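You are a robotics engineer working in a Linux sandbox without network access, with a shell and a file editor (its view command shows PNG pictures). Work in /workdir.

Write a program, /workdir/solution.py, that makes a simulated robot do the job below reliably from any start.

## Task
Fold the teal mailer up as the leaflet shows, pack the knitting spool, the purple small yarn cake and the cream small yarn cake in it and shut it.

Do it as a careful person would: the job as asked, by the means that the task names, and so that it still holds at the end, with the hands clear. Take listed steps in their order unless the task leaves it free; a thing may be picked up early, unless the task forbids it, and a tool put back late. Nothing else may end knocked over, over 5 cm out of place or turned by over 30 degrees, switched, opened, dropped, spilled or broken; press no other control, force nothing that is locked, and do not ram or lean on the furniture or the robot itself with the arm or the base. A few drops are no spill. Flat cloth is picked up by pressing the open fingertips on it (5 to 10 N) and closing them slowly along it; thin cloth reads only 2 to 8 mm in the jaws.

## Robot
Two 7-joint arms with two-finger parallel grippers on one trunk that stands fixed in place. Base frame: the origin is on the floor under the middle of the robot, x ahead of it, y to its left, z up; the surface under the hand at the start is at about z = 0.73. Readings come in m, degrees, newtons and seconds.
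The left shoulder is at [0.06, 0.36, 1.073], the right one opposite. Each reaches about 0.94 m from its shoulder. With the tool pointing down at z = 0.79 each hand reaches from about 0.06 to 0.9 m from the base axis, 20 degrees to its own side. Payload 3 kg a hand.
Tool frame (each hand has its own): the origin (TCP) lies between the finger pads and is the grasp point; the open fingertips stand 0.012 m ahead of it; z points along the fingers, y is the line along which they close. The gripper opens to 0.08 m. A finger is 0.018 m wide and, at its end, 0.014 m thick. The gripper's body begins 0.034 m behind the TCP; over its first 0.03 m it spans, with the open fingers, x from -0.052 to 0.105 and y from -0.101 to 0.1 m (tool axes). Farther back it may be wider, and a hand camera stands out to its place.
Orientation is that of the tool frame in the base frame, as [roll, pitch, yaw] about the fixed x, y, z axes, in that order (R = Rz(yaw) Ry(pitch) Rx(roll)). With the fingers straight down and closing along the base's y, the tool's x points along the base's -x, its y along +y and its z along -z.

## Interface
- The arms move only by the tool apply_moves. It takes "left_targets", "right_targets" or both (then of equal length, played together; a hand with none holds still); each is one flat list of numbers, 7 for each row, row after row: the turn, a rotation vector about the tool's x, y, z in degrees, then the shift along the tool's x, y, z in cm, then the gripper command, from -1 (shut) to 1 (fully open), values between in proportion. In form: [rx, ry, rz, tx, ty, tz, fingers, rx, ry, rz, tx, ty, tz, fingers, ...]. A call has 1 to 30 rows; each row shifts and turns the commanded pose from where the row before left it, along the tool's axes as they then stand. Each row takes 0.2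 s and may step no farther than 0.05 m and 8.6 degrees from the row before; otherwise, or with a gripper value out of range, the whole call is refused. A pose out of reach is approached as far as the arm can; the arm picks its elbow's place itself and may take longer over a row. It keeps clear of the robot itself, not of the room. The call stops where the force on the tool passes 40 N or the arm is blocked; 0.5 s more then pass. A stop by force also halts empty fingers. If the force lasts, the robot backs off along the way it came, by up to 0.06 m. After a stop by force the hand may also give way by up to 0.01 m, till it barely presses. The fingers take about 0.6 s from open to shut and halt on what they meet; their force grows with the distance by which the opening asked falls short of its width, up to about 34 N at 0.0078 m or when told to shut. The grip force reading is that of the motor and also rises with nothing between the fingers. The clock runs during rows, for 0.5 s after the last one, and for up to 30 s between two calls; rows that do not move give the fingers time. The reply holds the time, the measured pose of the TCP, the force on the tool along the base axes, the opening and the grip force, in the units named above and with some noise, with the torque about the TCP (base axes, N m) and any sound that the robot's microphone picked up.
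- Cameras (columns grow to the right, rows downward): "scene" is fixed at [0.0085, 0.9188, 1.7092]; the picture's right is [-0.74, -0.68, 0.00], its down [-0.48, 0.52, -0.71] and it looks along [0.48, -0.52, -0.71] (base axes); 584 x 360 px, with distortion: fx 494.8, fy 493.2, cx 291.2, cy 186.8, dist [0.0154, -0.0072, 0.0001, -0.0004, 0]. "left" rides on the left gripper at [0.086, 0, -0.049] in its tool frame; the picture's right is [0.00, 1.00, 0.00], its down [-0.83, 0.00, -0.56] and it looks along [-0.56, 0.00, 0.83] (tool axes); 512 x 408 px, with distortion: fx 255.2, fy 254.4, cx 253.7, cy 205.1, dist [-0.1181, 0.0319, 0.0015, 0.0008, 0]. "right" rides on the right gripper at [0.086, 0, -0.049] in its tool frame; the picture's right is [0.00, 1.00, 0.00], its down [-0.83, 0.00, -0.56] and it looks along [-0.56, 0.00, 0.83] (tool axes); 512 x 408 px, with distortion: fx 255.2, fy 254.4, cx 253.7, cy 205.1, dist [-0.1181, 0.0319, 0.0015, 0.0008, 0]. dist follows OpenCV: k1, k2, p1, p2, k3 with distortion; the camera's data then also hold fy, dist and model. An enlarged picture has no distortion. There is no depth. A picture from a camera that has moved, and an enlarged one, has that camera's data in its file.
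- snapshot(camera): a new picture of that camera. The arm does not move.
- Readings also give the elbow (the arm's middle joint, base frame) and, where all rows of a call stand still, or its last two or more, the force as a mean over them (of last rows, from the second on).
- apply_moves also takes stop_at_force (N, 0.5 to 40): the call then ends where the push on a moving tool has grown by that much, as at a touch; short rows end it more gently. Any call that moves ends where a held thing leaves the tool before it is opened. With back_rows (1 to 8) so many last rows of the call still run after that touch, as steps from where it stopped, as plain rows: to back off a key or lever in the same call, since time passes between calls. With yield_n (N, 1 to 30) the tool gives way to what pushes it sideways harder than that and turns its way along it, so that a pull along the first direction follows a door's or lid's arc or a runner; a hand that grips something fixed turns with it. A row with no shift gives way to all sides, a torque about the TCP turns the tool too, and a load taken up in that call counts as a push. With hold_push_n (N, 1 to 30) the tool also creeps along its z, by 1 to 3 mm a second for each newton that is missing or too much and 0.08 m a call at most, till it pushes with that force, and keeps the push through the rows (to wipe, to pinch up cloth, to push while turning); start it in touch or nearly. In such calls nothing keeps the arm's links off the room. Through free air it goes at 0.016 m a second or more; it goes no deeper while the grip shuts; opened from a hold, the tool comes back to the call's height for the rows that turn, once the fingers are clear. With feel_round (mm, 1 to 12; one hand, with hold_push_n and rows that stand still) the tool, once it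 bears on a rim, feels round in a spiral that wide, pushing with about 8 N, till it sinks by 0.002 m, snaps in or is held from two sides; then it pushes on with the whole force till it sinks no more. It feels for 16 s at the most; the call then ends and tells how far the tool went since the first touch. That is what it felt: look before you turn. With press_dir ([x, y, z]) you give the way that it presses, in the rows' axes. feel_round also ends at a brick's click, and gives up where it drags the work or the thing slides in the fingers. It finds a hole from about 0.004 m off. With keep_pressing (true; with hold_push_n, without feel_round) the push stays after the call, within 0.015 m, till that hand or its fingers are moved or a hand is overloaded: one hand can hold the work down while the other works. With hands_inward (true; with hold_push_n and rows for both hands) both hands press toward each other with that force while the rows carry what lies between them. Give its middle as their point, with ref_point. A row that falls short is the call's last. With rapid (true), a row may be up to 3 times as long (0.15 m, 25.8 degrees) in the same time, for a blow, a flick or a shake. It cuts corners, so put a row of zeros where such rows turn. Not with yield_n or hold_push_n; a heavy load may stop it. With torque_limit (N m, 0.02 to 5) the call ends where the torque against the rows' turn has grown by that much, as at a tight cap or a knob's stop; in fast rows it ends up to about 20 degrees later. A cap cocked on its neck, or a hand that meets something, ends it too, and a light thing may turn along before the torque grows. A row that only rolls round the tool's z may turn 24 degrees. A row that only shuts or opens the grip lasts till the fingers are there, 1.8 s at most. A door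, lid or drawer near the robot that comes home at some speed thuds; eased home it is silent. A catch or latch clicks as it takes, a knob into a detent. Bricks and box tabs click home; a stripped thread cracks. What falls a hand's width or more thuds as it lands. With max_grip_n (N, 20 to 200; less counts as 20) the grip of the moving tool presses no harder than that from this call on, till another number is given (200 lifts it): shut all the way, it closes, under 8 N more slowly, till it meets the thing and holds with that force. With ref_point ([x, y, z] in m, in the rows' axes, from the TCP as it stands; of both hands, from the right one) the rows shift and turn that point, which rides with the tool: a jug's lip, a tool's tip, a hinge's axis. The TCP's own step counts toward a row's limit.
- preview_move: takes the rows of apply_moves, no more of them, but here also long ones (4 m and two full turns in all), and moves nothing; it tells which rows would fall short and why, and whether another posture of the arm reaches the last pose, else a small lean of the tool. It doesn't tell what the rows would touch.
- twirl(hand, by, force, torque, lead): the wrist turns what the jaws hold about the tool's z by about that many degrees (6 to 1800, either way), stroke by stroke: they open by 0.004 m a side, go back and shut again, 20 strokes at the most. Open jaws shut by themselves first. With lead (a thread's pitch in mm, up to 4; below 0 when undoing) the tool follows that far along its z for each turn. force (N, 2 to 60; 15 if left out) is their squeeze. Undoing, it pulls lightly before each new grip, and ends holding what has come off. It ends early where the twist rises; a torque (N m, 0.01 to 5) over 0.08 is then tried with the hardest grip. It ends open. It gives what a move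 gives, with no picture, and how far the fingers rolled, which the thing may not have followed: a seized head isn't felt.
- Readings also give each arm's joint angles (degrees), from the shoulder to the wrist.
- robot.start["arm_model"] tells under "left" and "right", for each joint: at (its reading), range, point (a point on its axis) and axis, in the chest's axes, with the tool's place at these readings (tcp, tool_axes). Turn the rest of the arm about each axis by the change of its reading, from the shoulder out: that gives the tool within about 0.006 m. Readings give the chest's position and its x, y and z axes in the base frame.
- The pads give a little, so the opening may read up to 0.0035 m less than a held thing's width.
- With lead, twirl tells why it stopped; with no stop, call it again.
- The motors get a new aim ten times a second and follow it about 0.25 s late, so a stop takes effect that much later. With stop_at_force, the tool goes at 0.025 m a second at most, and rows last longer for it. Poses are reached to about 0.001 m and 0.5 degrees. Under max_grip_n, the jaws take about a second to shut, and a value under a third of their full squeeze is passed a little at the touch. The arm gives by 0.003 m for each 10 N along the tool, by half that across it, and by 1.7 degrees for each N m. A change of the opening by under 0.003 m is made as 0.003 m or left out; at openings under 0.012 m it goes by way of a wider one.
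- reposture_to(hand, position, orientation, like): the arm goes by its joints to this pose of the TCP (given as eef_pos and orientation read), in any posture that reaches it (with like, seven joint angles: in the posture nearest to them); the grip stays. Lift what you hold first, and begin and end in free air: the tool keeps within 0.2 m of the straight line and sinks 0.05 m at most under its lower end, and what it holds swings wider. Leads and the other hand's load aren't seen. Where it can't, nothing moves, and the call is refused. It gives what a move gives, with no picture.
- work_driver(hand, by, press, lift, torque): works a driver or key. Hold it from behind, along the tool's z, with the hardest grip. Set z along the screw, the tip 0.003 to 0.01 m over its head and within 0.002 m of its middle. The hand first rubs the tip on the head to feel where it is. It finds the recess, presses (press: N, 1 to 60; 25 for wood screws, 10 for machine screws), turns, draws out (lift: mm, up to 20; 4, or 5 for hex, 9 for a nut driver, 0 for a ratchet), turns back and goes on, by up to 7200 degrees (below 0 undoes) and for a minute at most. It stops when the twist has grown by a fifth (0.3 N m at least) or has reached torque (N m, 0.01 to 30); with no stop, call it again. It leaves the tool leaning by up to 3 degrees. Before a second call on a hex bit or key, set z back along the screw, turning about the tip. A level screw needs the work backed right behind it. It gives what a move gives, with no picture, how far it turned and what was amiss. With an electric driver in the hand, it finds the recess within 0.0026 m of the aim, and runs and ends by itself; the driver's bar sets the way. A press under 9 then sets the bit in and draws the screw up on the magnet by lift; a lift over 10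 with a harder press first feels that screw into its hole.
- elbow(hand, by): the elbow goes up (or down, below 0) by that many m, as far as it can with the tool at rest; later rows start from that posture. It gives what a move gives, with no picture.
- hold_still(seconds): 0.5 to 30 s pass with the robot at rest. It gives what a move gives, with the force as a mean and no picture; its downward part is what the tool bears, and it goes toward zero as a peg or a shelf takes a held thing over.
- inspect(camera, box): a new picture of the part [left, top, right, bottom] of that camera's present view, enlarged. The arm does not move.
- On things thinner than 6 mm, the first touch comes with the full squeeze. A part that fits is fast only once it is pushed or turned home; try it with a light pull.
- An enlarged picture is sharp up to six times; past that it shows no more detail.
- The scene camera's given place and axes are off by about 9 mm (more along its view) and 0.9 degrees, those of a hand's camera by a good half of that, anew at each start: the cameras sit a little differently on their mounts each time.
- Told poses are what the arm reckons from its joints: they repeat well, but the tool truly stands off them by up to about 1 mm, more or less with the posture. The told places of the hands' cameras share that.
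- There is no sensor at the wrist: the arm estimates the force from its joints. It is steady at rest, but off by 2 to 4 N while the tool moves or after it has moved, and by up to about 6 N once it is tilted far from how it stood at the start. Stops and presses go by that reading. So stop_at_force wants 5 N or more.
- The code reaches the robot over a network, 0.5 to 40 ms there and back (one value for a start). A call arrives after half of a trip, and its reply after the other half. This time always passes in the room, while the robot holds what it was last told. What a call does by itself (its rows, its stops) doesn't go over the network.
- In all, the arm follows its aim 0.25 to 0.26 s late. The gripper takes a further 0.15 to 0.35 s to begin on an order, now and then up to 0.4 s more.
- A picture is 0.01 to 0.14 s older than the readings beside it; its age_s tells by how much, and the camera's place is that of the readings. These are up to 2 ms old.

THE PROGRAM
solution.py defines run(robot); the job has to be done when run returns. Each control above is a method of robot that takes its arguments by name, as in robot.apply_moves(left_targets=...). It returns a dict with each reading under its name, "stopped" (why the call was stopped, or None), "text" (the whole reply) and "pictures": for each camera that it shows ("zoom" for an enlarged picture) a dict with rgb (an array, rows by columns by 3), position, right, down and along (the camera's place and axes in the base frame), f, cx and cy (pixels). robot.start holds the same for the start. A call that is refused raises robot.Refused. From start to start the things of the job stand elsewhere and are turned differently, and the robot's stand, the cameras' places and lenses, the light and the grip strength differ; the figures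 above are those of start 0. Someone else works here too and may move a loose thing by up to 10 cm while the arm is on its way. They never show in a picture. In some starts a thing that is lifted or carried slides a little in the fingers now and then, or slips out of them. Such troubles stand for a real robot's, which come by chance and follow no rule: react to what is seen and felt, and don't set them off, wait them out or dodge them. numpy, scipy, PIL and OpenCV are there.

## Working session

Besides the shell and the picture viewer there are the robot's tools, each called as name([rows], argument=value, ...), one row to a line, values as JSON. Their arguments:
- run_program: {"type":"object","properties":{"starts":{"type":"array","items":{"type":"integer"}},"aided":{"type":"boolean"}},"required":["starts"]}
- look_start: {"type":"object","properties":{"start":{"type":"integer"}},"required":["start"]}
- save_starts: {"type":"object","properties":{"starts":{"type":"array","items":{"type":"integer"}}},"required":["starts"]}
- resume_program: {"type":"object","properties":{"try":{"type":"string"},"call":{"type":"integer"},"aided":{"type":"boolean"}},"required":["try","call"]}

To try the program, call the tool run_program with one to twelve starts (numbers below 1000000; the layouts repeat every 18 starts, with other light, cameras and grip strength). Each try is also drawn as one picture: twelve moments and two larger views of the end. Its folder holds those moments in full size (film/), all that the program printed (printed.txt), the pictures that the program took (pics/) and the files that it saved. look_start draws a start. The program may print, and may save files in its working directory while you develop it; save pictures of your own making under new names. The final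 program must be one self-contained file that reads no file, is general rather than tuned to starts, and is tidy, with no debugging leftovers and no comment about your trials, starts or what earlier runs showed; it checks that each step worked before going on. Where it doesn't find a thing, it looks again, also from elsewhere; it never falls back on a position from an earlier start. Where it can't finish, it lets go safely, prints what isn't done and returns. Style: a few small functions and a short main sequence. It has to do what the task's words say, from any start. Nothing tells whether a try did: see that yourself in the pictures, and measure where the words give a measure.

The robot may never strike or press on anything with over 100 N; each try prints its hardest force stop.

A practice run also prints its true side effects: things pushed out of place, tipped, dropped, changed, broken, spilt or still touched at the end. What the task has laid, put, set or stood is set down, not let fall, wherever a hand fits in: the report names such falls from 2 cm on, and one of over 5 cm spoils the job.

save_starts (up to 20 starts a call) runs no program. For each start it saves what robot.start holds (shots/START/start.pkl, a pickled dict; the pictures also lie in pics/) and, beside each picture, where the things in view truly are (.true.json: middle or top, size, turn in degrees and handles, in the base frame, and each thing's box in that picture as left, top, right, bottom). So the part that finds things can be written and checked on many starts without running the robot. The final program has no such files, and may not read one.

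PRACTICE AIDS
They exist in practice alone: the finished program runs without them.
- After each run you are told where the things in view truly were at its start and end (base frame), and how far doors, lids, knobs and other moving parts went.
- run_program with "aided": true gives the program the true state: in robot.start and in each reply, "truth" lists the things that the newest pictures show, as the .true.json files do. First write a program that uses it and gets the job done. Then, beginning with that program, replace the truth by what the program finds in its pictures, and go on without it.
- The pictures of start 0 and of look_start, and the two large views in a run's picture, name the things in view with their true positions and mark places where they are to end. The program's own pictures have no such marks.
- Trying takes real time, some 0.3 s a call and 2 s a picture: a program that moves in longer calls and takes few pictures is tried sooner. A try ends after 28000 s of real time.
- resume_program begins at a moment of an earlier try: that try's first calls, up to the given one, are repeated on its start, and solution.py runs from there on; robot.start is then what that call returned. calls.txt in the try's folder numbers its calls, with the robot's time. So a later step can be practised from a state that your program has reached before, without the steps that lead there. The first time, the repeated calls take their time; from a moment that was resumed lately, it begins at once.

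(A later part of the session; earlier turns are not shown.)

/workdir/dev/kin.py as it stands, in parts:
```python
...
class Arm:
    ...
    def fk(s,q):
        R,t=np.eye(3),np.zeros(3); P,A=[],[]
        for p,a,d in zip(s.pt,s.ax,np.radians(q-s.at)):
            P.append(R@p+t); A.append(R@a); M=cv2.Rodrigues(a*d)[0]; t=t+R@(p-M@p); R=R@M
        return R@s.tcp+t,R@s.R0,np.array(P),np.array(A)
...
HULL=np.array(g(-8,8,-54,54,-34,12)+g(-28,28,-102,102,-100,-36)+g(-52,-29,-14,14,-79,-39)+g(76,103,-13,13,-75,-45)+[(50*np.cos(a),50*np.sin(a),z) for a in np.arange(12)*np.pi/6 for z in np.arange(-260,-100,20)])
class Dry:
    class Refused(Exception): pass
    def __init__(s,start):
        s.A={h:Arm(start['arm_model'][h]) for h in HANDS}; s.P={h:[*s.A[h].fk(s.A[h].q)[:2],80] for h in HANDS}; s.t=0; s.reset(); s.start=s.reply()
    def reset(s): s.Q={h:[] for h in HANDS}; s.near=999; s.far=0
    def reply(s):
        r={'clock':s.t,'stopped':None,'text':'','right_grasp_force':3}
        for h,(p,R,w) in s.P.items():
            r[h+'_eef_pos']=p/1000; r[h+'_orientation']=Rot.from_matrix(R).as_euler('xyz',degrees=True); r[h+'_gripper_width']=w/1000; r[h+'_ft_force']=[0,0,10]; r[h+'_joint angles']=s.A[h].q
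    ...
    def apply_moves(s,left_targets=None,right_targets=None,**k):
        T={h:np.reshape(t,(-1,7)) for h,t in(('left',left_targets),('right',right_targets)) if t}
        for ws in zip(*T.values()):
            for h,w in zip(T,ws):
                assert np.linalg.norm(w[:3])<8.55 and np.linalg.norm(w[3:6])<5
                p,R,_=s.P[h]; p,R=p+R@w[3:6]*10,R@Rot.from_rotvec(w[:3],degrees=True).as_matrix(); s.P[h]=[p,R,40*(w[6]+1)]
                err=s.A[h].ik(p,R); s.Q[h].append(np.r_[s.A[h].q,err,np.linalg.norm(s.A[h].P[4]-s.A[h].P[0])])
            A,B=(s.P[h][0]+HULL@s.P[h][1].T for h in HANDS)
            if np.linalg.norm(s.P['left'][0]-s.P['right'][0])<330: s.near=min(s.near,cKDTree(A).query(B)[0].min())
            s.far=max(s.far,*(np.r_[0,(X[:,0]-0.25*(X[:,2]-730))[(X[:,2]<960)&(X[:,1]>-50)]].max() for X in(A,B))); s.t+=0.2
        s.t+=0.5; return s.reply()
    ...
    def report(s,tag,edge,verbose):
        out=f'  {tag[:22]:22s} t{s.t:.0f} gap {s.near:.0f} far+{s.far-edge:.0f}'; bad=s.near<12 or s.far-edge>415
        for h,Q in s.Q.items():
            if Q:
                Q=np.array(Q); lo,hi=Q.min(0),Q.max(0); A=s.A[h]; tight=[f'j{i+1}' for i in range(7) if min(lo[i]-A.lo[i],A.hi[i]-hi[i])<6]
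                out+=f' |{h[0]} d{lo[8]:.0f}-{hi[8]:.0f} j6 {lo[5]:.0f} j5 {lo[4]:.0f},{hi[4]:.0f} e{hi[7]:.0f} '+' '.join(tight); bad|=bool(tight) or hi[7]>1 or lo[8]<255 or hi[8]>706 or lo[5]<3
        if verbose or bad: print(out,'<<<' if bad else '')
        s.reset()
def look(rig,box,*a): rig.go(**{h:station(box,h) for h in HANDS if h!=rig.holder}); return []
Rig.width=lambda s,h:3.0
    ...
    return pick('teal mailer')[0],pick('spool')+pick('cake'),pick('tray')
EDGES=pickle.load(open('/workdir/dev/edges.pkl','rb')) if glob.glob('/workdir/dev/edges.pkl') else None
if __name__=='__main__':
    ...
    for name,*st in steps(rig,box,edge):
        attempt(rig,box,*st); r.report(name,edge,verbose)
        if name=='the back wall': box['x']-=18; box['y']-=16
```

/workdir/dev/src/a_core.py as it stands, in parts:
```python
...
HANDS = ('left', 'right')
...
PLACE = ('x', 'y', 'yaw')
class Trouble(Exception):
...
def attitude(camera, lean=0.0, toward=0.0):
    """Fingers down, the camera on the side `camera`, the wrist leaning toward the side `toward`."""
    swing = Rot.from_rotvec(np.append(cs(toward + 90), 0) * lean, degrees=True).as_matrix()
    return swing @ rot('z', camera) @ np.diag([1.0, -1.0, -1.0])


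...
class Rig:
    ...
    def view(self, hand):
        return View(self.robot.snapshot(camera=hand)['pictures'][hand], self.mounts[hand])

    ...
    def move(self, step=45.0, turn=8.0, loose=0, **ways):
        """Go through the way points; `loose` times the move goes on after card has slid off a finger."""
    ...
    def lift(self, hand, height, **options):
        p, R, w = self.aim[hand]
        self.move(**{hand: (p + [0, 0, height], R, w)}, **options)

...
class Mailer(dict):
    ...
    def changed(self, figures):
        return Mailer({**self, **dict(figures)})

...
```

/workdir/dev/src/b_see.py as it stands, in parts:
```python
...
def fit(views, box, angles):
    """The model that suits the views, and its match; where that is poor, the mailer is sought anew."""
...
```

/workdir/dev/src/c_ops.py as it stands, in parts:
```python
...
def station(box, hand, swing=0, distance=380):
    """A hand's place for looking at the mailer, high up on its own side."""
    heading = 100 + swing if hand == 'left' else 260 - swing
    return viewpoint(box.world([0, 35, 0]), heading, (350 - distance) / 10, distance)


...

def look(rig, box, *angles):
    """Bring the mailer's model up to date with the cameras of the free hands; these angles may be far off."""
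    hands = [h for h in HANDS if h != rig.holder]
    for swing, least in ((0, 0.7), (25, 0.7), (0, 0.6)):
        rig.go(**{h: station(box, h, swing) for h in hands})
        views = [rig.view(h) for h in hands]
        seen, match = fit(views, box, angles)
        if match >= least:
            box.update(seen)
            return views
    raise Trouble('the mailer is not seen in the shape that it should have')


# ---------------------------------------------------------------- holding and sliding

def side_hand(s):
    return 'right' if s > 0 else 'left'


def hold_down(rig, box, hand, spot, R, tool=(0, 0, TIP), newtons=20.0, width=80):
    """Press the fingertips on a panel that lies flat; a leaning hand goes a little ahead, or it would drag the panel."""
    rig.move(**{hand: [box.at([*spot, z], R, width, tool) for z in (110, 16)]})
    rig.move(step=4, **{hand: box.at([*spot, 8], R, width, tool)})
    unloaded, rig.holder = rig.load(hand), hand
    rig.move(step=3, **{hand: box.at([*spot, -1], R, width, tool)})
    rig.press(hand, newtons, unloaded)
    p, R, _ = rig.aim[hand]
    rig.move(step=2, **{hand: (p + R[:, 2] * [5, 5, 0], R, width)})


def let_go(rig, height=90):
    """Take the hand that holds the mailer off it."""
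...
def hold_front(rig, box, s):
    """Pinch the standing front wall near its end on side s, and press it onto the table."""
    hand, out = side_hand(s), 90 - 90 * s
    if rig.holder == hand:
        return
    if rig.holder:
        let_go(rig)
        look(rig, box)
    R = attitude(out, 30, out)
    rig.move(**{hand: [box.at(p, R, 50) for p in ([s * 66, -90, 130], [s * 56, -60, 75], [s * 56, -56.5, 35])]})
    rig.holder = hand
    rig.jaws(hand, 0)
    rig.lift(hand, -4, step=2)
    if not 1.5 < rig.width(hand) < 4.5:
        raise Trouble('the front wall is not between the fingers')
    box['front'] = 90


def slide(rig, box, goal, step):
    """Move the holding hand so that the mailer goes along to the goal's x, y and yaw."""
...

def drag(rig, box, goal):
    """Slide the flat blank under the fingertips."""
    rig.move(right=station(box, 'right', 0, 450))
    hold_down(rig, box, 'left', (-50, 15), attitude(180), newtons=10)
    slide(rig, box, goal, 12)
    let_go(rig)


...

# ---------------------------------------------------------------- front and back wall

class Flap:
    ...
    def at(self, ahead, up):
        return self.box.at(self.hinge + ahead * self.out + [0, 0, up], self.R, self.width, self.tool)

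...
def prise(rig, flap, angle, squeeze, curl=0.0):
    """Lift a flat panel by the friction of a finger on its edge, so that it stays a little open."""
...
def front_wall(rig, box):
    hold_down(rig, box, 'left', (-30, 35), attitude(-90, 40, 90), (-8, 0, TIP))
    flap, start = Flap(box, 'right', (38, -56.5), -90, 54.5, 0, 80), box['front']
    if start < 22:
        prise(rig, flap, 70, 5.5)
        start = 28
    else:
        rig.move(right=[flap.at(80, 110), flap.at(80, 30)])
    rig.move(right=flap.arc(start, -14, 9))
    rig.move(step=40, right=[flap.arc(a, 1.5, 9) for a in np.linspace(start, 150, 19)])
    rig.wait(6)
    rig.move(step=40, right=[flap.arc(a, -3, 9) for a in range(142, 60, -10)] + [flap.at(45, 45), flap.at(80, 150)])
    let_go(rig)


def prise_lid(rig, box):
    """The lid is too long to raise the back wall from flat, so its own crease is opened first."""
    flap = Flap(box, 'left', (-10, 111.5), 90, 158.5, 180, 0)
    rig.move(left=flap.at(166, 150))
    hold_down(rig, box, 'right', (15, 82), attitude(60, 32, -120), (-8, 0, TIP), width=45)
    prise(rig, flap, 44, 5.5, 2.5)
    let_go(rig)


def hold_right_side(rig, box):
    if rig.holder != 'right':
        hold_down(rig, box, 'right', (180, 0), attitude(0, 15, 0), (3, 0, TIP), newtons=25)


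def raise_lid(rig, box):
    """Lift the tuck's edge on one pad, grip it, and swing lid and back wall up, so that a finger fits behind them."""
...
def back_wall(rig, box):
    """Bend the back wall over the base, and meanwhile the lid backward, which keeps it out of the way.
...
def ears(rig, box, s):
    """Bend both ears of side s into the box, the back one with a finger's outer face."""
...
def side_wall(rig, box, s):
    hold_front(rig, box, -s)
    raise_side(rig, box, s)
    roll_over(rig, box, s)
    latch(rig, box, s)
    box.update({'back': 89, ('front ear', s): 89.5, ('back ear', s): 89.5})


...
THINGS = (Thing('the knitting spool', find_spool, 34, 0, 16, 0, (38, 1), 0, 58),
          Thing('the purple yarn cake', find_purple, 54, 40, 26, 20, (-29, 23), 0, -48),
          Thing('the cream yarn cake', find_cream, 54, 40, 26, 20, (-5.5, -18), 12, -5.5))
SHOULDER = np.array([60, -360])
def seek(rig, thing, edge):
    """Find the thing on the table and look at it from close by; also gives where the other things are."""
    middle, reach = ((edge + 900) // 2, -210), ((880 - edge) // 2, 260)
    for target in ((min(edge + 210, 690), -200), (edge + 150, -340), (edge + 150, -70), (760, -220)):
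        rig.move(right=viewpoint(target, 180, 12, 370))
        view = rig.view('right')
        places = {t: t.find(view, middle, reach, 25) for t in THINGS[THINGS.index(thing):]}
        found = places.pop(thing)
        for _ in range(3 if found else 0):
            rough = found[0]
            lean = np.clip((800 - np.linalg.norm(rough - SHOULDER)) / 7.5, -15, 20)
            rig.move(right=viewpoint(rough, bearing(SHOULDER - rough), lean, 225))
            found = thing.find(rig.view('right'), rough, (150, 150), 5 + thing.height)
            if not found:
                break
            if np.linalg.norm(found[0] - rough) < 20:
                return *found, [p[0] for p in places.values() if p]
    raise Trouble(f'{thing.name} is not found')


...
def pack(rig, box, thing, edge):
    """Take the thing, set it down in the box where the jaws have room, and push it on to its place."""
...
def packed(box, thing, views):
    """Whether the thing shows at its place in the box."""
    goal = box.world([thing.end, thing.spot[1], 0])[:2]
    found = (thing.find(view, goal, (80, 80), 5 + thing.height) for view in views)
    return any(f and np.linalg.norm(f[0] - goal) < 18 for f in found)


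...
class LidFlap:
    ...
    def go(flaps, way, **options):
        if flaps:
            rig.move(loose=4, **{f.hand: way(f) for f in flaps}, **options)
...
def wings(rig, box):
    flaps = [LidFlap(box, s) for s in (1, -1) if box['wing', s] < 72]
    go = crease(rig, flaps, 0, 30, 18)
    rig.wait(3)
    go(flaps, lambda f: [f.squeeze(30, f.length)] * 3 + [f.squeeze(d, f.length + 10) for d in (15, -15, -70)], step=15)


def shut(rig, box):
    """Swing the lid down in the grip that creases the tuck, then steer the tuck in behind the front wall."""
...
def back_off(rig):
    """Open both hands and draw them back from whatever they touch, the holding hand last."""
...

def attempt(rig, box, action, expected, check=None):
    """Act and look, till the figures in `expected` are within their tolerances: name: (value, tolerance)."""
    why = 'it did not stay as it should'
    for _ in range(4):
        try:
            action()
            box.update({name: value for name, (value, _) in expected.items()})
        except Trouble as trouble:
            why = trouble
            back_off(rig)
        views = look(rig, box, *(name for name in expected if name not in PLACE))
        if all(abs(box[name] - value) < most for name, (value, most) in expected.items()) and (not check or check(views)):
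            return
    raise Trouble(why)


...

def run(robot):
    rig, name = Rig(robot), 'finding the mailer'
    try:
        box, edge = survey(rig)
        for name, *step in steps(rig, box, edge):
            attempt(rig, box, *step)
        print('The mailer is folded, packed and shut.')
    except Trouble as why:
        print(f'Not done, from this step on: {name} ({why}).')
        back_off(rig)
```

View /workdir/v/layouts.png

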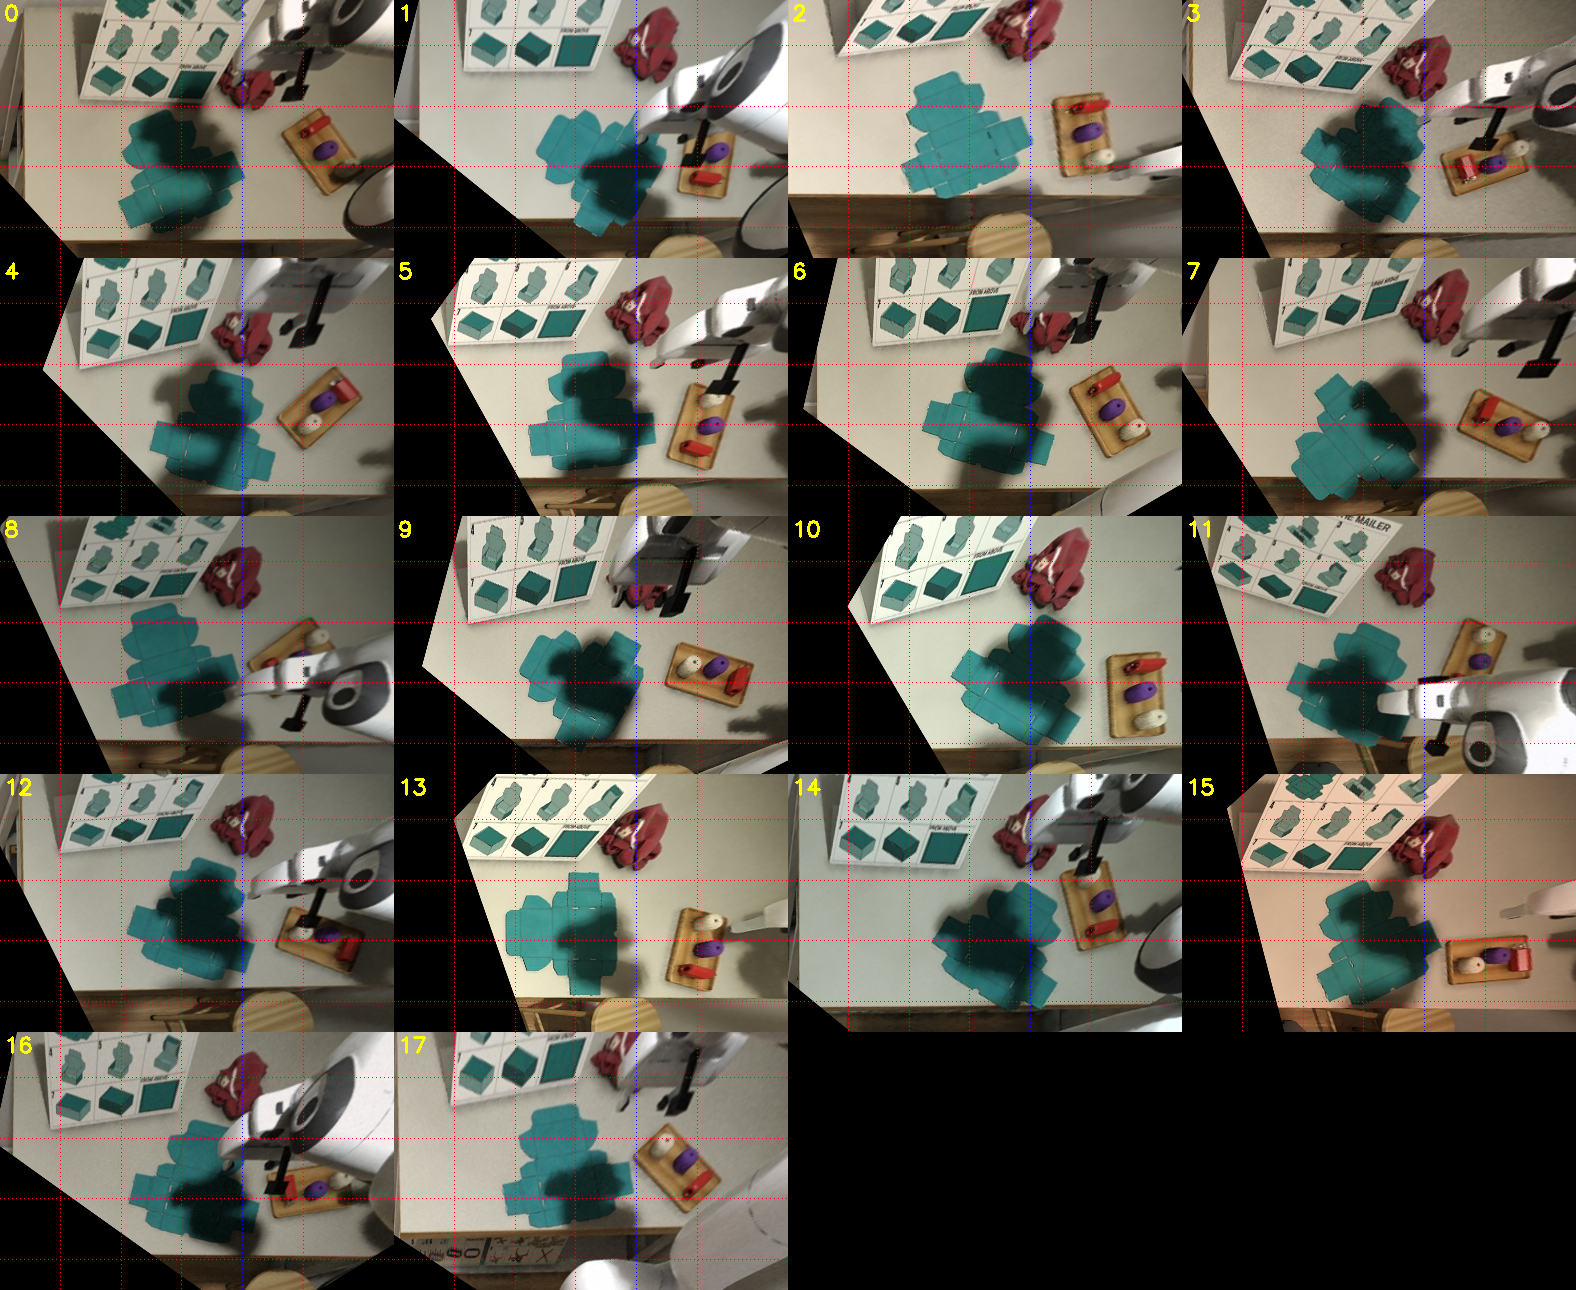

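```bash
cd /workdir; python - <<'EOF'
import pickle
pickle.dump([382,432,532,382,382,432,382,432,432,432,382,432,432,432,382,382,382,482],open('dev/edges.pkl','wb'))
p='/workdir/dev/src/c_ops.py'; s=open(p).read()
def sub(a,b,new):
    global s
    i=s.index(a); j=s.index(b,i) if b else len(s); s=s[:i]+new+s[j:]
sub("def look(","# ---------------------------------------------------------------- holding",'''def look(rig, box, *angles):
    """Bring the mailer's place and these angles up to date."""
    for swing, least in ((0, 0.7), (25, 0.7), (0, 0.6)):
        rig.go(**{h: station(box, h, swing) for h in HANDS})
        views = [rig.view(h) for h in HANDS]
        seen, match = fit(views, box, angles)
        if match >= least:
            box.update(seen)
            return views
    raise Trouble('the mailer is not seen in the shape that it should have')


''')
s=s.replace('''    if rig.holder == hand:
        return
    if rig.holder:
        let_go(rig)
        look(rig, box)
''','')
s=s.replace('''        raise Trouble('the front wall is not between the fingers')
    box['front'] = 90
''','''        raise Trouble('the front wall is not between the fingers')
''')
sub("def drag(","# ---------------------------------------------------------------- front",'''def bring(rig, box, place):
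    """Slide the mailer to that x, y and yaw: while flat under the fingertips, later by its front wall."""
    for _ in range(6):
        if np.all(np.abs(np.subtract([box[k] for k in PLACE], place)) < (10, 12, 4)):
            return
        if box['front'] < 45:
            rig.move(right=station(box, 'right', 0, 450))
            hold_down(rig, box, 'left', (-50, 15), attitude(180), newtons=10)
            slide(rig, box, place, 12)
        else:
            rig.move(left=station(box.changed({'y': max(box['y'], place[1])}), 'left', 0, 450))
            hold_front(rig, box, 1)
            rig.lift('right', 3.5, step=2)
            slide(rig, box, place, 20)
            rig.lift('right', -3.5, step=2)
        let_go(rig)
        look(rig, box, 'front')
    raise Trouble('the mailer does not slide into place')


''')
s=s.replace('''    if rig.holder != 'right':
        hold_down(''','''    hold_down(''')
s=s.replace('''[flap.at(45, 45), flap.at(80, 150)])
    let_go(rig)
''','''[flap.at(45, 45), flap.at(80, 150)])
''').replace('''    prise(rig, flap, 44, 5.5, 2.5)
    let_go(rig)
''','''    prise(rig, flap, 44, 5.5, 2.5)
''')
sub("def attempt(","def run(",'''def attempt(rig, box, place, action, expected, check=None):
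    """Act and look, till the angles in `expected`, given as name: (value, tolerance), are seen."""
    why = 'it did not stay as it should'
    for _ in range(4):
        try:
            if place:
                bring(rig, box, place)
            action()
            box.update({name: value for name, (value, _) in expected.items()})
            let_go(rig)
        except Trouble as trouble:
            why = trouble
            back_off(rig)
        views = look(rig, box, *expected)
        if all(abs(box[name] - value) < most for name, (value, most) in expected.items()) and (not check or check(views)):
            return
    raise Trouble(why)


def steps(rig, box, edge):
    """The job's steps: a name, the place where both hands reach the work, the action, and what is to be seen then."""
    def both(part, *angle):
        return {(part, s): angle for s in (1, -1)}
    place = (min(edge + 110, 595), 178, -50)
    yield 'the front wall', place, lambda: front_wall(rig, box), {'front': (83, 14), **both('front ear', -6, 25)}
    yield "the lid's crease", place, lambda: prise_lid(rig, box), {'lid': (14, 8)}
    yield 'raising the lid', place, lambda: raise_lid(rig, box), {'back': (40, 16), 'lid': (28, 16)}
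    yield 'the back wall', place, lambda: back_wall(rig, box), {'back': (82, 12), 'lid': (-13, 11), 'front': (80, 20), **both('back ear', -6, 25)}
    place = (min(edge + 150, 610), 260, -90)
    for s in (-1, 1):
        yield f'the {side_hand(s)} ears', place, lambda: ears(rig, box, s), {(ear, s): (84, 19) for ear in ('front ear', 'back ear')}
    for s in (1, -1):
        yield f'the {side_hand(s)} wall', place, lambda: side_wall(rig, box, s), {(part, s): (89.6, 12) for part in ('outer', 'ridge', 'inner')}
    for thing, place in zip(THINGS, ((place[0], 140, -90), None, None)):
        yield f'packing {thing.name}', place, lambda: pack(rig, box, thing, edge), {'lid': (box['lid'], 15)}, lambda views: packed(box, thing, views)
    yield "the lid's wings", None, lambda: wings(rig, box), {'lid': (box['lid'], 15), **both('wing', 88, 16)}
    yield 'shutting the lid', None, lambda: shut(rig, box), {'lid': (91, 5), 'tuck': (96, 25)}


''')
s=s.replace("box.update({'back': 89, (","box.update({'front': 89.5, 'back': 89, (")
open(p,'w').write(s)
p='/workdir/dev/kin.py'; s=open(p).read()
s=s.replace("        attempt(rig,box,*st); r.report(name,edge,verbose)\n","        if st[0]: bring(rig,box,st[0]); r.report('bring',edge,verbose) if r.Q['left'] else 0\n        attempt(rig,box,*st); r.report(name,edge,verbose)\n")
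open(p,'w').write(s)
EOF
time python dev/kin.py 0 -v;  python dev/kin.py 2 -v
```

```text
start 0 edge 382 [548. 198. -66.]
  survey                 t11 gap 61 far+-382 |l d426-507 j6 36 j5 -7,6 e0  |r d427-609 j6 53 j5 -30,4 e0  
  bring                  t25 gap 145 far+252 |l d342-424 j6 7 j5 -1,6 e0  |r d506-562 j6 47 j5 -8,3 e0  
  the front wall         t65 gap 15 far+242 |l d366-497 j6 46 j5 -1,41 e0  |r d410-541 j6 21 j5 -37,-9 e0  
  the lid's crease       t94 gap 18 far+409 |l d366-575 j6 32 j5 -1,17 e0  |r d524-651 j6 33 j5 -75,-10 e0  
  raising the lid        t126 gap 131 far+374 |l d356-562 j6 32 j5 -51,22 e0  |r d523-612 j6 41 j5 -21,-10 e0  
  the back wall          t158 gap 24 far+376 |l d366-578 j6 35 j5 -2,32 e0  |r d327-612 j6 -33 j5 -31,4 e28 j6 <<<
  bring                  t176 gap 174 far+186 |l d361-414 j6 47 j5 -2,1 e0  |r d485-598 j6 11 j5 5,46 e0  
  the left ears          t210 gap 47 far+364 |l d311-561 j6 -2 j5 0,151 e0  |r d523-598 j6 12 j5 11,48 e0  <<<
  the right ears         t245 gap 47 far+364 |l d322-414 j6 38 j5 -1,76 e0  |r d518-649 j6 -0 j5 18,62 e0  <<<
  the right wall         t296 gap 26 far+190 |l d322-414 j6 38 j5 -3,79 e0  |r d523-643 j6 41 j5 31,72 e0  
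  the left wall          t347 gap 26 far+190 |l d391-443 j6 24 j5 -9,64 e0  |r d535-602 j6 28 j5 30,85 e0  
  bring                  t363 gap 174 far+181 |l d409-428 j6 47 j5 -11,-4 e0  |r d482-583 j6 27 j5 19,88 e0  
  packing the knitting s t396 gap 120 far+244 |l d405-416 j6 47 j5 -10,-5 e0  |r d462-658 j6 39 j5 7,56 e0  
  packing the purple yar t428 gap 96 far+182 |l d405-416 j6 47 j5 -10,-5 e0  |r d418-614 j6 11 j5 8,77 e0  
  packing the cream yarn t455 gap 98 far+143 |l d405-416 j6 47 j5 -11,-6 e0  |r d408-567 j6 6 j5 14,93 e0  
  the lid's wings        t481 gap 104 far+312 |l d412-549 j6 45 j5 -6,115 e0  |r d487-569 j6 29 j5 20,139 e0  
  shutting the lid       t524 gap 121 far+312 |l d325-612 j6 -32 j5 -23,56 e23 j6 |r d461-524 j6 46 j5 11,21 e0  <<<
start 2 edge 532 [661. 242. -68.]
  survey                 t11 gap 61 far+-532 |l d415-481 j6 37 j5 -6,6 e0  |r d494-630 j6 58 j5 -29,5 e0  
  bring                  t25 gap 102 far+217 |l d442-527 j6 18 j5 3,11 e0  |r d600-621 j6 57 j5 -10,-5 e0  
  the front wall         t65 gap 15 far+195 |l d464-593 j6 49 j5 5,39 e0  |r d481-609 j6 28 j5 -29,-10 e0  
  the lid's crease       t95 gap 18 far+362 |l d464-675 j6 45 j5 5,15 e0  |r d600-704 j6 35 j5 -58,-11 e0  
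  raising the lid        t126 gap 131 far+327 |l d432-663 j6 30 j5 -40,19 e0  |r d600-698 j6 57 j5 -15,-11 e0  
  the back wall          t159 gap 24 far+329 |l d464-678 j6 49 j5 1,21 e0  |r d393-698 j6 -32 j5 -16,6 e18 j6 <<<
  bring                  t176 gap 174 far+139 |l d458-489 j6 50 j5 7,12 e0  |r d565-654 j6 18 j5 1,28 e0  
  the left ears          t211 gap 47 far+292 |l d502-627 j6 -32 j5 18,164 e140 j5 j6 j7 |r d565-654 j6 18 j5 6,31 e0  <<<
  the right ears         t245 gap 47 far+292 |l d446-523 j6 -32 j5 106,164 e151 j5 j6 j7 |r d566-707 j6 6 j5 11,47 e0  <<<
  the right wall         t292 gap 26 far+118 |l d428-494 j6 -28 j5 105,128 e101 j6 j7 |r d581-691 j6 44 j5 27,60 e0  <<<
  the left wall          t343 gap 26 far+118 |l d504-618 j6 -32 j5 133,163 e152 j5 j6 j7 |r d577-656 j6 28 j5 27,68 e0  <<<
  bring                  t359 gap 174 far+109 |l d524-542 j6 -32 j5 163,163 e180 j5 j6 j7 |r d534-629 j6 28 j5 21,71 e0  <<<
  packing the knitting s t392 gap 119 far+200 |l d521-542 j6 -32 j5 163,163 e146 j5 j6 j7 |r d521-679 j6 42 j5 21,42 e0  <<<
  packing the purple yar t424 gap 96 far+227 |l d521-542 j6 -32 j5 163,163 e146 j5 j6 j7 |r d475-660 j6 15 j5 23,47 e0  <<<
  packing the cream yarn t450 gap 98 far+85 |l d521-542 j6 -32 j5 163,163 e146 j5 j6 j7 |r d475-622 j6 11 j5 24,70 e0  <<<
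  the lid's wings        t476 gap 104 far+240 |l d521-591 j6 -32 j5 109,163 e139 j2 j5 j6 j7 |r d550-631 j6 25 j5 23,127 e0  <<<
  shutting the lid       t519 gap 121 far+240 |l d494-612 j6 -33 j5 117,162 e158 j5 j6 j7 |r d530-587 j6 53 j5 23,23 e0  <<<
real	0m3.002s
user	0m2.782s
sys	0m0.104s
```

```bash
cd /workdir; python - <<'EOF'
p='/workdir/dev/kin.py'; s=open(p).read()
s=s.replace('''        q=s.q
''','''        q=s.q
        for _ in range(2):
            x,Q,P,A=s.fk(q); n=np.linalg.svd(np.vstack([np.cross(A,x-P).T/300,A.T]))[2][-1]
            cost=lambda q:np.sum(((q-(s.lo+s.hi)/2)/((s.hi-s.lo)/2))**6)+(max(0,35-q[5])/25)**2+0.1*(q[2]/90)**2
            q=min((q+k*n for k in(0,1,-1,4,-4)),key=cost)
''')
open(p,'w').write(s)
EOF
python dev/kin.py 0 1 2 3 4 7 8 10 13 14 17 | cut -c1-140 | awk '/^start/{print;next} {k=substr($0,1,24)} (k~/bring|pack|survey/ || n[k]++<3){print}'
```

```text
start 0 edge 382 [548. 198. -66.]
  the back wall          t158 gap 24 far+376 |l d366-576 j6 37 j5 -22,4 e0  |r d405-611 j6 -3 j5 4,161 e0 j5 <<<
  packing the purple yar t428 gap 96 far+182 |l d406-416 j6 46 j5 4,13 e0  |r d434-613 j6 2 j5 0,87 e0  <<<
  packing the cream yarn t455 gap 98 far+143 |l d406-416 j6 46 j5 4,13 e0  |r d393-574 j6 -7 j5 0,90 e0  <<<
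start 1 edge 432 [572.  75. -30.]
  the back wall          t159 gap 24 far+376 |l d413-625 j6 43 j5 -21,4 e0  |r d435-653 j6 -6 j5 4,159 e0 j5 <<<
  packing the purple yar t423 gap 96 far+182 |l d452-464 j6 48 j5 4,13 e0  |r d429-640 j6 -1 j5 0,90 e0  <<<
  shutting the lid       t518 gap 121 far+312 |l d432-654 j6 -2 j5 -139,5 e0  |r d503-561 j6 49 j5 2,11 e0  <<<
start 2 edge 532 [661. 242. -68.]
  the back wall          t159 gap 24 far+329 |l d464-678 j6 49 j5 -18,7 e0  |r d464-698 j6 -6 j5 3,154 e0  <<<
  the right ears         t245 gap 47 far+292 |l d396-489 j6 32 j5 4,54 e0  |r d568-708 j6 23 j5 0,89 e0  <<<
  packing the cream yarn t450 gap 98 far+85 |l d479-491 j6 50 j5 4,13 e0  |r d465-618 j6 3 j5 -0,86 e0  <<<
  shutting the lid       t519 gap 121 far+240 |l d455-680 j6 -2 j5 -139,5 e0  |r d528-584 j6 50 j5 3,11 e0  <<<
start 3 edge 382 [ 569.  210. -124.]
  packing the purple yar t421 gap 96 far+182 |l d406-416 j6 46 j5 4,12 e0  |r d407-613 j6 -4 j5 0,90 e0  <<<
  packing the cream yarn t448 gap 98 far+143 |l d406-416 j6 46 j5 4,13 e0  |r d432-591 j6 0 j5 1,89 e0  <<<
start 4 edge 382 [ 525.   85. -105.]
  packing the cream yarn t454 gap 98 far+143 |l d406-416 j6 46 j5 4,13 e0  |r d408-574 j6 -4 j5 0,90 e0  <<<
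start 7 edge 432 [579. 201.  40.]
  packing the purple yar t430 gap 96 far+182 |l d452-464 j6 48 j5 4,13 e0  |r d389-640 j6 -8 j5 0,91 e0  <<<
  packing the cream yarn t456 gap 98 far+143 |l d452-464 j6 48 j5 4,12 e0  |r d361-601 j6 -14 j5 -1,63 e0  <<<
  shutting the lid       t526 gap 121 far+312 |l d432-654 j6 -3 j5 -139,5 e0  |r d503-561 j6 49 j5 2,11 e0  <<<
start 8 edge 432 [608. 213. -73.]
start 10 edge 382 [ 542.   79. -123.]
  packing the cream yarn t451 gap 98 far+143 |l d406-416 j6 46 j5 4,13 e0  |r d245-574 j6 -28 j5 -0,68 e0 j4 j6 <<<
start 13 edge 432 [647. 132.   0.]
  packing the purple yar t424 gap 96 far+182 |l d452-464 j6 48 j5 4,12 e0  |r d388-640 j6 -8 j5 1,91 e0  <<<
start 14 edge 382 [ 519.  135. -122.]
start 17 edge 482 [609. 220. -81.]
  the right ears         t244 gap 47 far+342 |l d396-489 j6 32 j5 4,54 e0  |r d568-708 j6 24 j5 0,90 e0  <<<
```

```bash
cd /workdir; python - <<'EOF'
p='/workdir/dev/kin.py'; s=open(p).read()
s=s.replace("s.A[h].P[0])])","s.A[h].P[0]),where()])")
s=s.replace("class Dry:","""def where():
    f=sys._getframe(2)
    while f.f_code.co_name in('call','move','lift','jaws','go'): f=f.f_back
    return f.f_lineno
class Dry:""")
s=s.replace("d{lo[8]:.0f}-{hi[8]:.0f} j6 {lo[5]:.0f}","d{lo[8]:.0f}@{Q[Q[:,8].argmin(),9]:.0f}-{hi[8]:.0f}@{Q[Q[:,8].argmax(),9]:.0f} j6 {lo[5]:.0f}@{Q[Q[:,5].argmin(),9]:.0f}")
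open(p,'w').write(s)
p='/workdir/dev/src/c_ops.py'; s=open(p).read()
s=s.replace("lean = np.clip((800 - np.linalg.norm(rough - SHOULDER)) / 7.5, -15, 20)","lean = np.interp(np.linalg.norm(rough - SHOULDER), (420, 650, 910), (-5, 20, -15))")
open(p,'w').write(s)
EOF
python dev/kin.py | cut -c1-150 | awk '/^start/{printf "%s; ", $2;next} {k=substr($0,1,24)} (k~/bring|pack|survey/ || n[k]++<1){print}'; grep -n "" dev/src/c_ops.py | sed -n '255,290p'
```

```text
0;   the back wall          t158 gap 24 far+376 |l d366@69-576@208 j6 37@208 j5 -22,4 e0  |r d405@214-611@62 j6 -3@214 j5 4,161 e0 j5 <<<
  packing the purple yar t428 gap 96 far+182 |l d406@372-416@69 j6 46@69 j5 4,13 e0  |r d434@388-613@366 j6 2@376 j5 0,89 e0  <<<
  packing the cream yarn t454 gap 98 far+143 |l d406@372-416@69 j6 46@69 j5 4,13 e0  |r d393@376-574@362 j6 -7@377 j5 0,90 e0  <<<
1;   packing the purple yar t423 gap 96 far+182 |l d452@372-464@69 j6 48@69 j5 4,13 e0  |r d429@376-640@366 j6 -1@377 j5 0,89 e0  <<<
  shutting the lid       t518 gap 121 far+312 |l d432@491-654@455 j6 -2@489 j5 -139,5 e0  |r d503@485-561@69 j6 49@485 j5 2,11 e0  <<<
2;   the right ears         t245 gap 47 far+292 |l d396@83-489@69 j6 32@83 j5 4,54 e0  |r d568@237-708@237 j6 23@238 j5 0,89 e0  <<<
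3;   packing the purple yar t421 gap 96 far+182 |l d406@372-416@69 j6 46@69 j5 4,12 e0  |r d407@376-613@366 j6 -4@377 j5 0,90 e0  <<<
  packing the cream yarn t447 gap 98 far+143 |l d406@372-416@69 j6 46@69 j5 4,13 e0  |r d432@388-574@366 j6 0@376 j5 0,89 e0  <<<
4;   packing the cream yarn t454 gap 98 far+143 |l d406@372-416@69 j6 46@69 j5 4,13 e0  |r d408@376-574@366 j6 -4@377 j5 0,90 e0  <<<
5;   packing the purple yar t419 gap 96 far+182 |l d452@372-464@69 j6 48@69 j5 4,13 e0  |r d395@376-640@366 j6 -6@377 j5 0,91 e0  <<<
6;   packing the cream yarn t449 gap 98 far+143 |l d406@372-416@69 j6 46@69 j5 4,13 e0  |r d346@376-574@366 j6 -15@377 j5 0,68 e0  <<<
7;   packing the purple yar t429 gap 96 far+182 |l d452@372-464@69 j6 48@69 j5 4,13 e0  |r d389@376-640@362 j6 -8@377 j5 0,91 e0  <<<
  packing the cream yarn t456 gap 98 far+143 |l d452@372-464@69 j6 48@69 j5 4,12 e0  |r d361@376-602@366 j6 -14@377 j5 -69,52 e0  <<<
8; 9; 10;   packing the cream yarn t451 gap 98 far+143 |l d406@372-416@69 j6 46@69 j5 4,13 e0  |r d240@331-574@362 j6 -28@377 j5 -1,68 e0 j4 j6 <<<
11; 12;   packing the purple yar t421 gap 96 far+182 |l d452@372-464@69 j6 48@69 j5 4,12 e0  |r d390@376-640@366 j6 -8@377 j5 0,91 e0  <<<
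  packing the cream yarn t447 gap 98 far+143 |l d452@372-464@69 j6 48@69 j5 4,12 e0  |r d420@376-601@366 j6 -2@377 j5 0,90 e0  <<<
13;   packing the purple yar t424 gap 96 far+182 |l d452@372-464@69 j6 48@69 j5 4,12 e0  |r d388@376-640@362 j6 -8@377 j5 0,91 e0  <<<
14; 15;   packing the cream yarn t442 gap 98 far+143 |l d406@372-416@69 j6 46@69 j5 4,12 e0  |r d373@376-574@362 j6 -13@377 j5 -0,69 e0  <<<
16;   packing the cream yarn t447 gap 98 far+143 |l d406@372-416@69 j6 46@69 j5 4,13 e0  |r d432@388-587@331 j6 2@376 j5 0,89 e0  <<<
17; 255:def roll_over(rig, box, s):
256:    """The inboard fingertip turns the inner wall down, while the other finger backs the outer wall."""
257:    def way(bend, reach, lean, backing):
258:        slope = 91 + bend
259:        clear = 0.3 + FINGER * max(0, cs(slope + lean)[1])
260:        u, z = [92.4, 56.2] + 6.7 * cs(91 + bend / 2) + reach * cs(slope) + clear * cs(slope - 90)
261:        width = 40 if bend <= 90 else (94.7 + backing - u) / cs(lean)[0]
262:        return box.at([s * u, 0, z], attitude(-90, lean, 90 - 90 * s), width, (0, s * width / 2, TIP))
263:    keys = [(15, 38, 0, 0), (45, 34, 8, 0), (70, 28, 16, 0), (90, 24, 22, 8), (110, 24, 22, 2), (130, 28, 18, 0), (155, 34, 8, 0)]
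264:    for first, last in zip(keys, keys[1:]):
265:        rig.move(step=8, loose=3, **{side_hand(s): [way(*k) for k in np.linspace(first, last, 5)]})
266:
267:
268:def latch(rig, box, s):
269:    """Squeeze the doubled wall and press its ridge with the palm, by turns, till both tabs have clicked."""
270:    def astride(u, z, width):
271:        return box.at([s * u, 0, z], attitude(-90), width)
272:    hand, home = side_hand(s), rig.clicks + 2
273:    rig.move(step=3, turn=2, loose=3, **{hand: astride(85, 20, 20)})
274:    for _ in range(5):
275:        rig.move(step=3, loose=3, **{hand: astride(88, 18, 15)})
276:        rig.jaws(hand, 0, 8)
277:        unloaded = np.clip(rig.load(hand), -3, 3)
278:        rig.move(step=3, loose=3, **{hand: [astride(89.5, 16, 13)] * 4 + [astride(89.5, 10, 13)]})
279:        for width in (13, 0, 13):
280:            if rig.clicks < home:
281:                rig.jaws(hand, width, 6)
282:                rig.press(hand, 28, unloaded)
283:        if rig.clicks >= home:
284:            break
285:    rig.jaws(hand, 24, 3)
286:    rig.move(step=4, loose=3, **{hand: astride(90, 20, 24)})
287:    rig.move(**{hand: astride(90, 100, 24)})
288:
289:
290:def side_wall(rig, box, s):
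```

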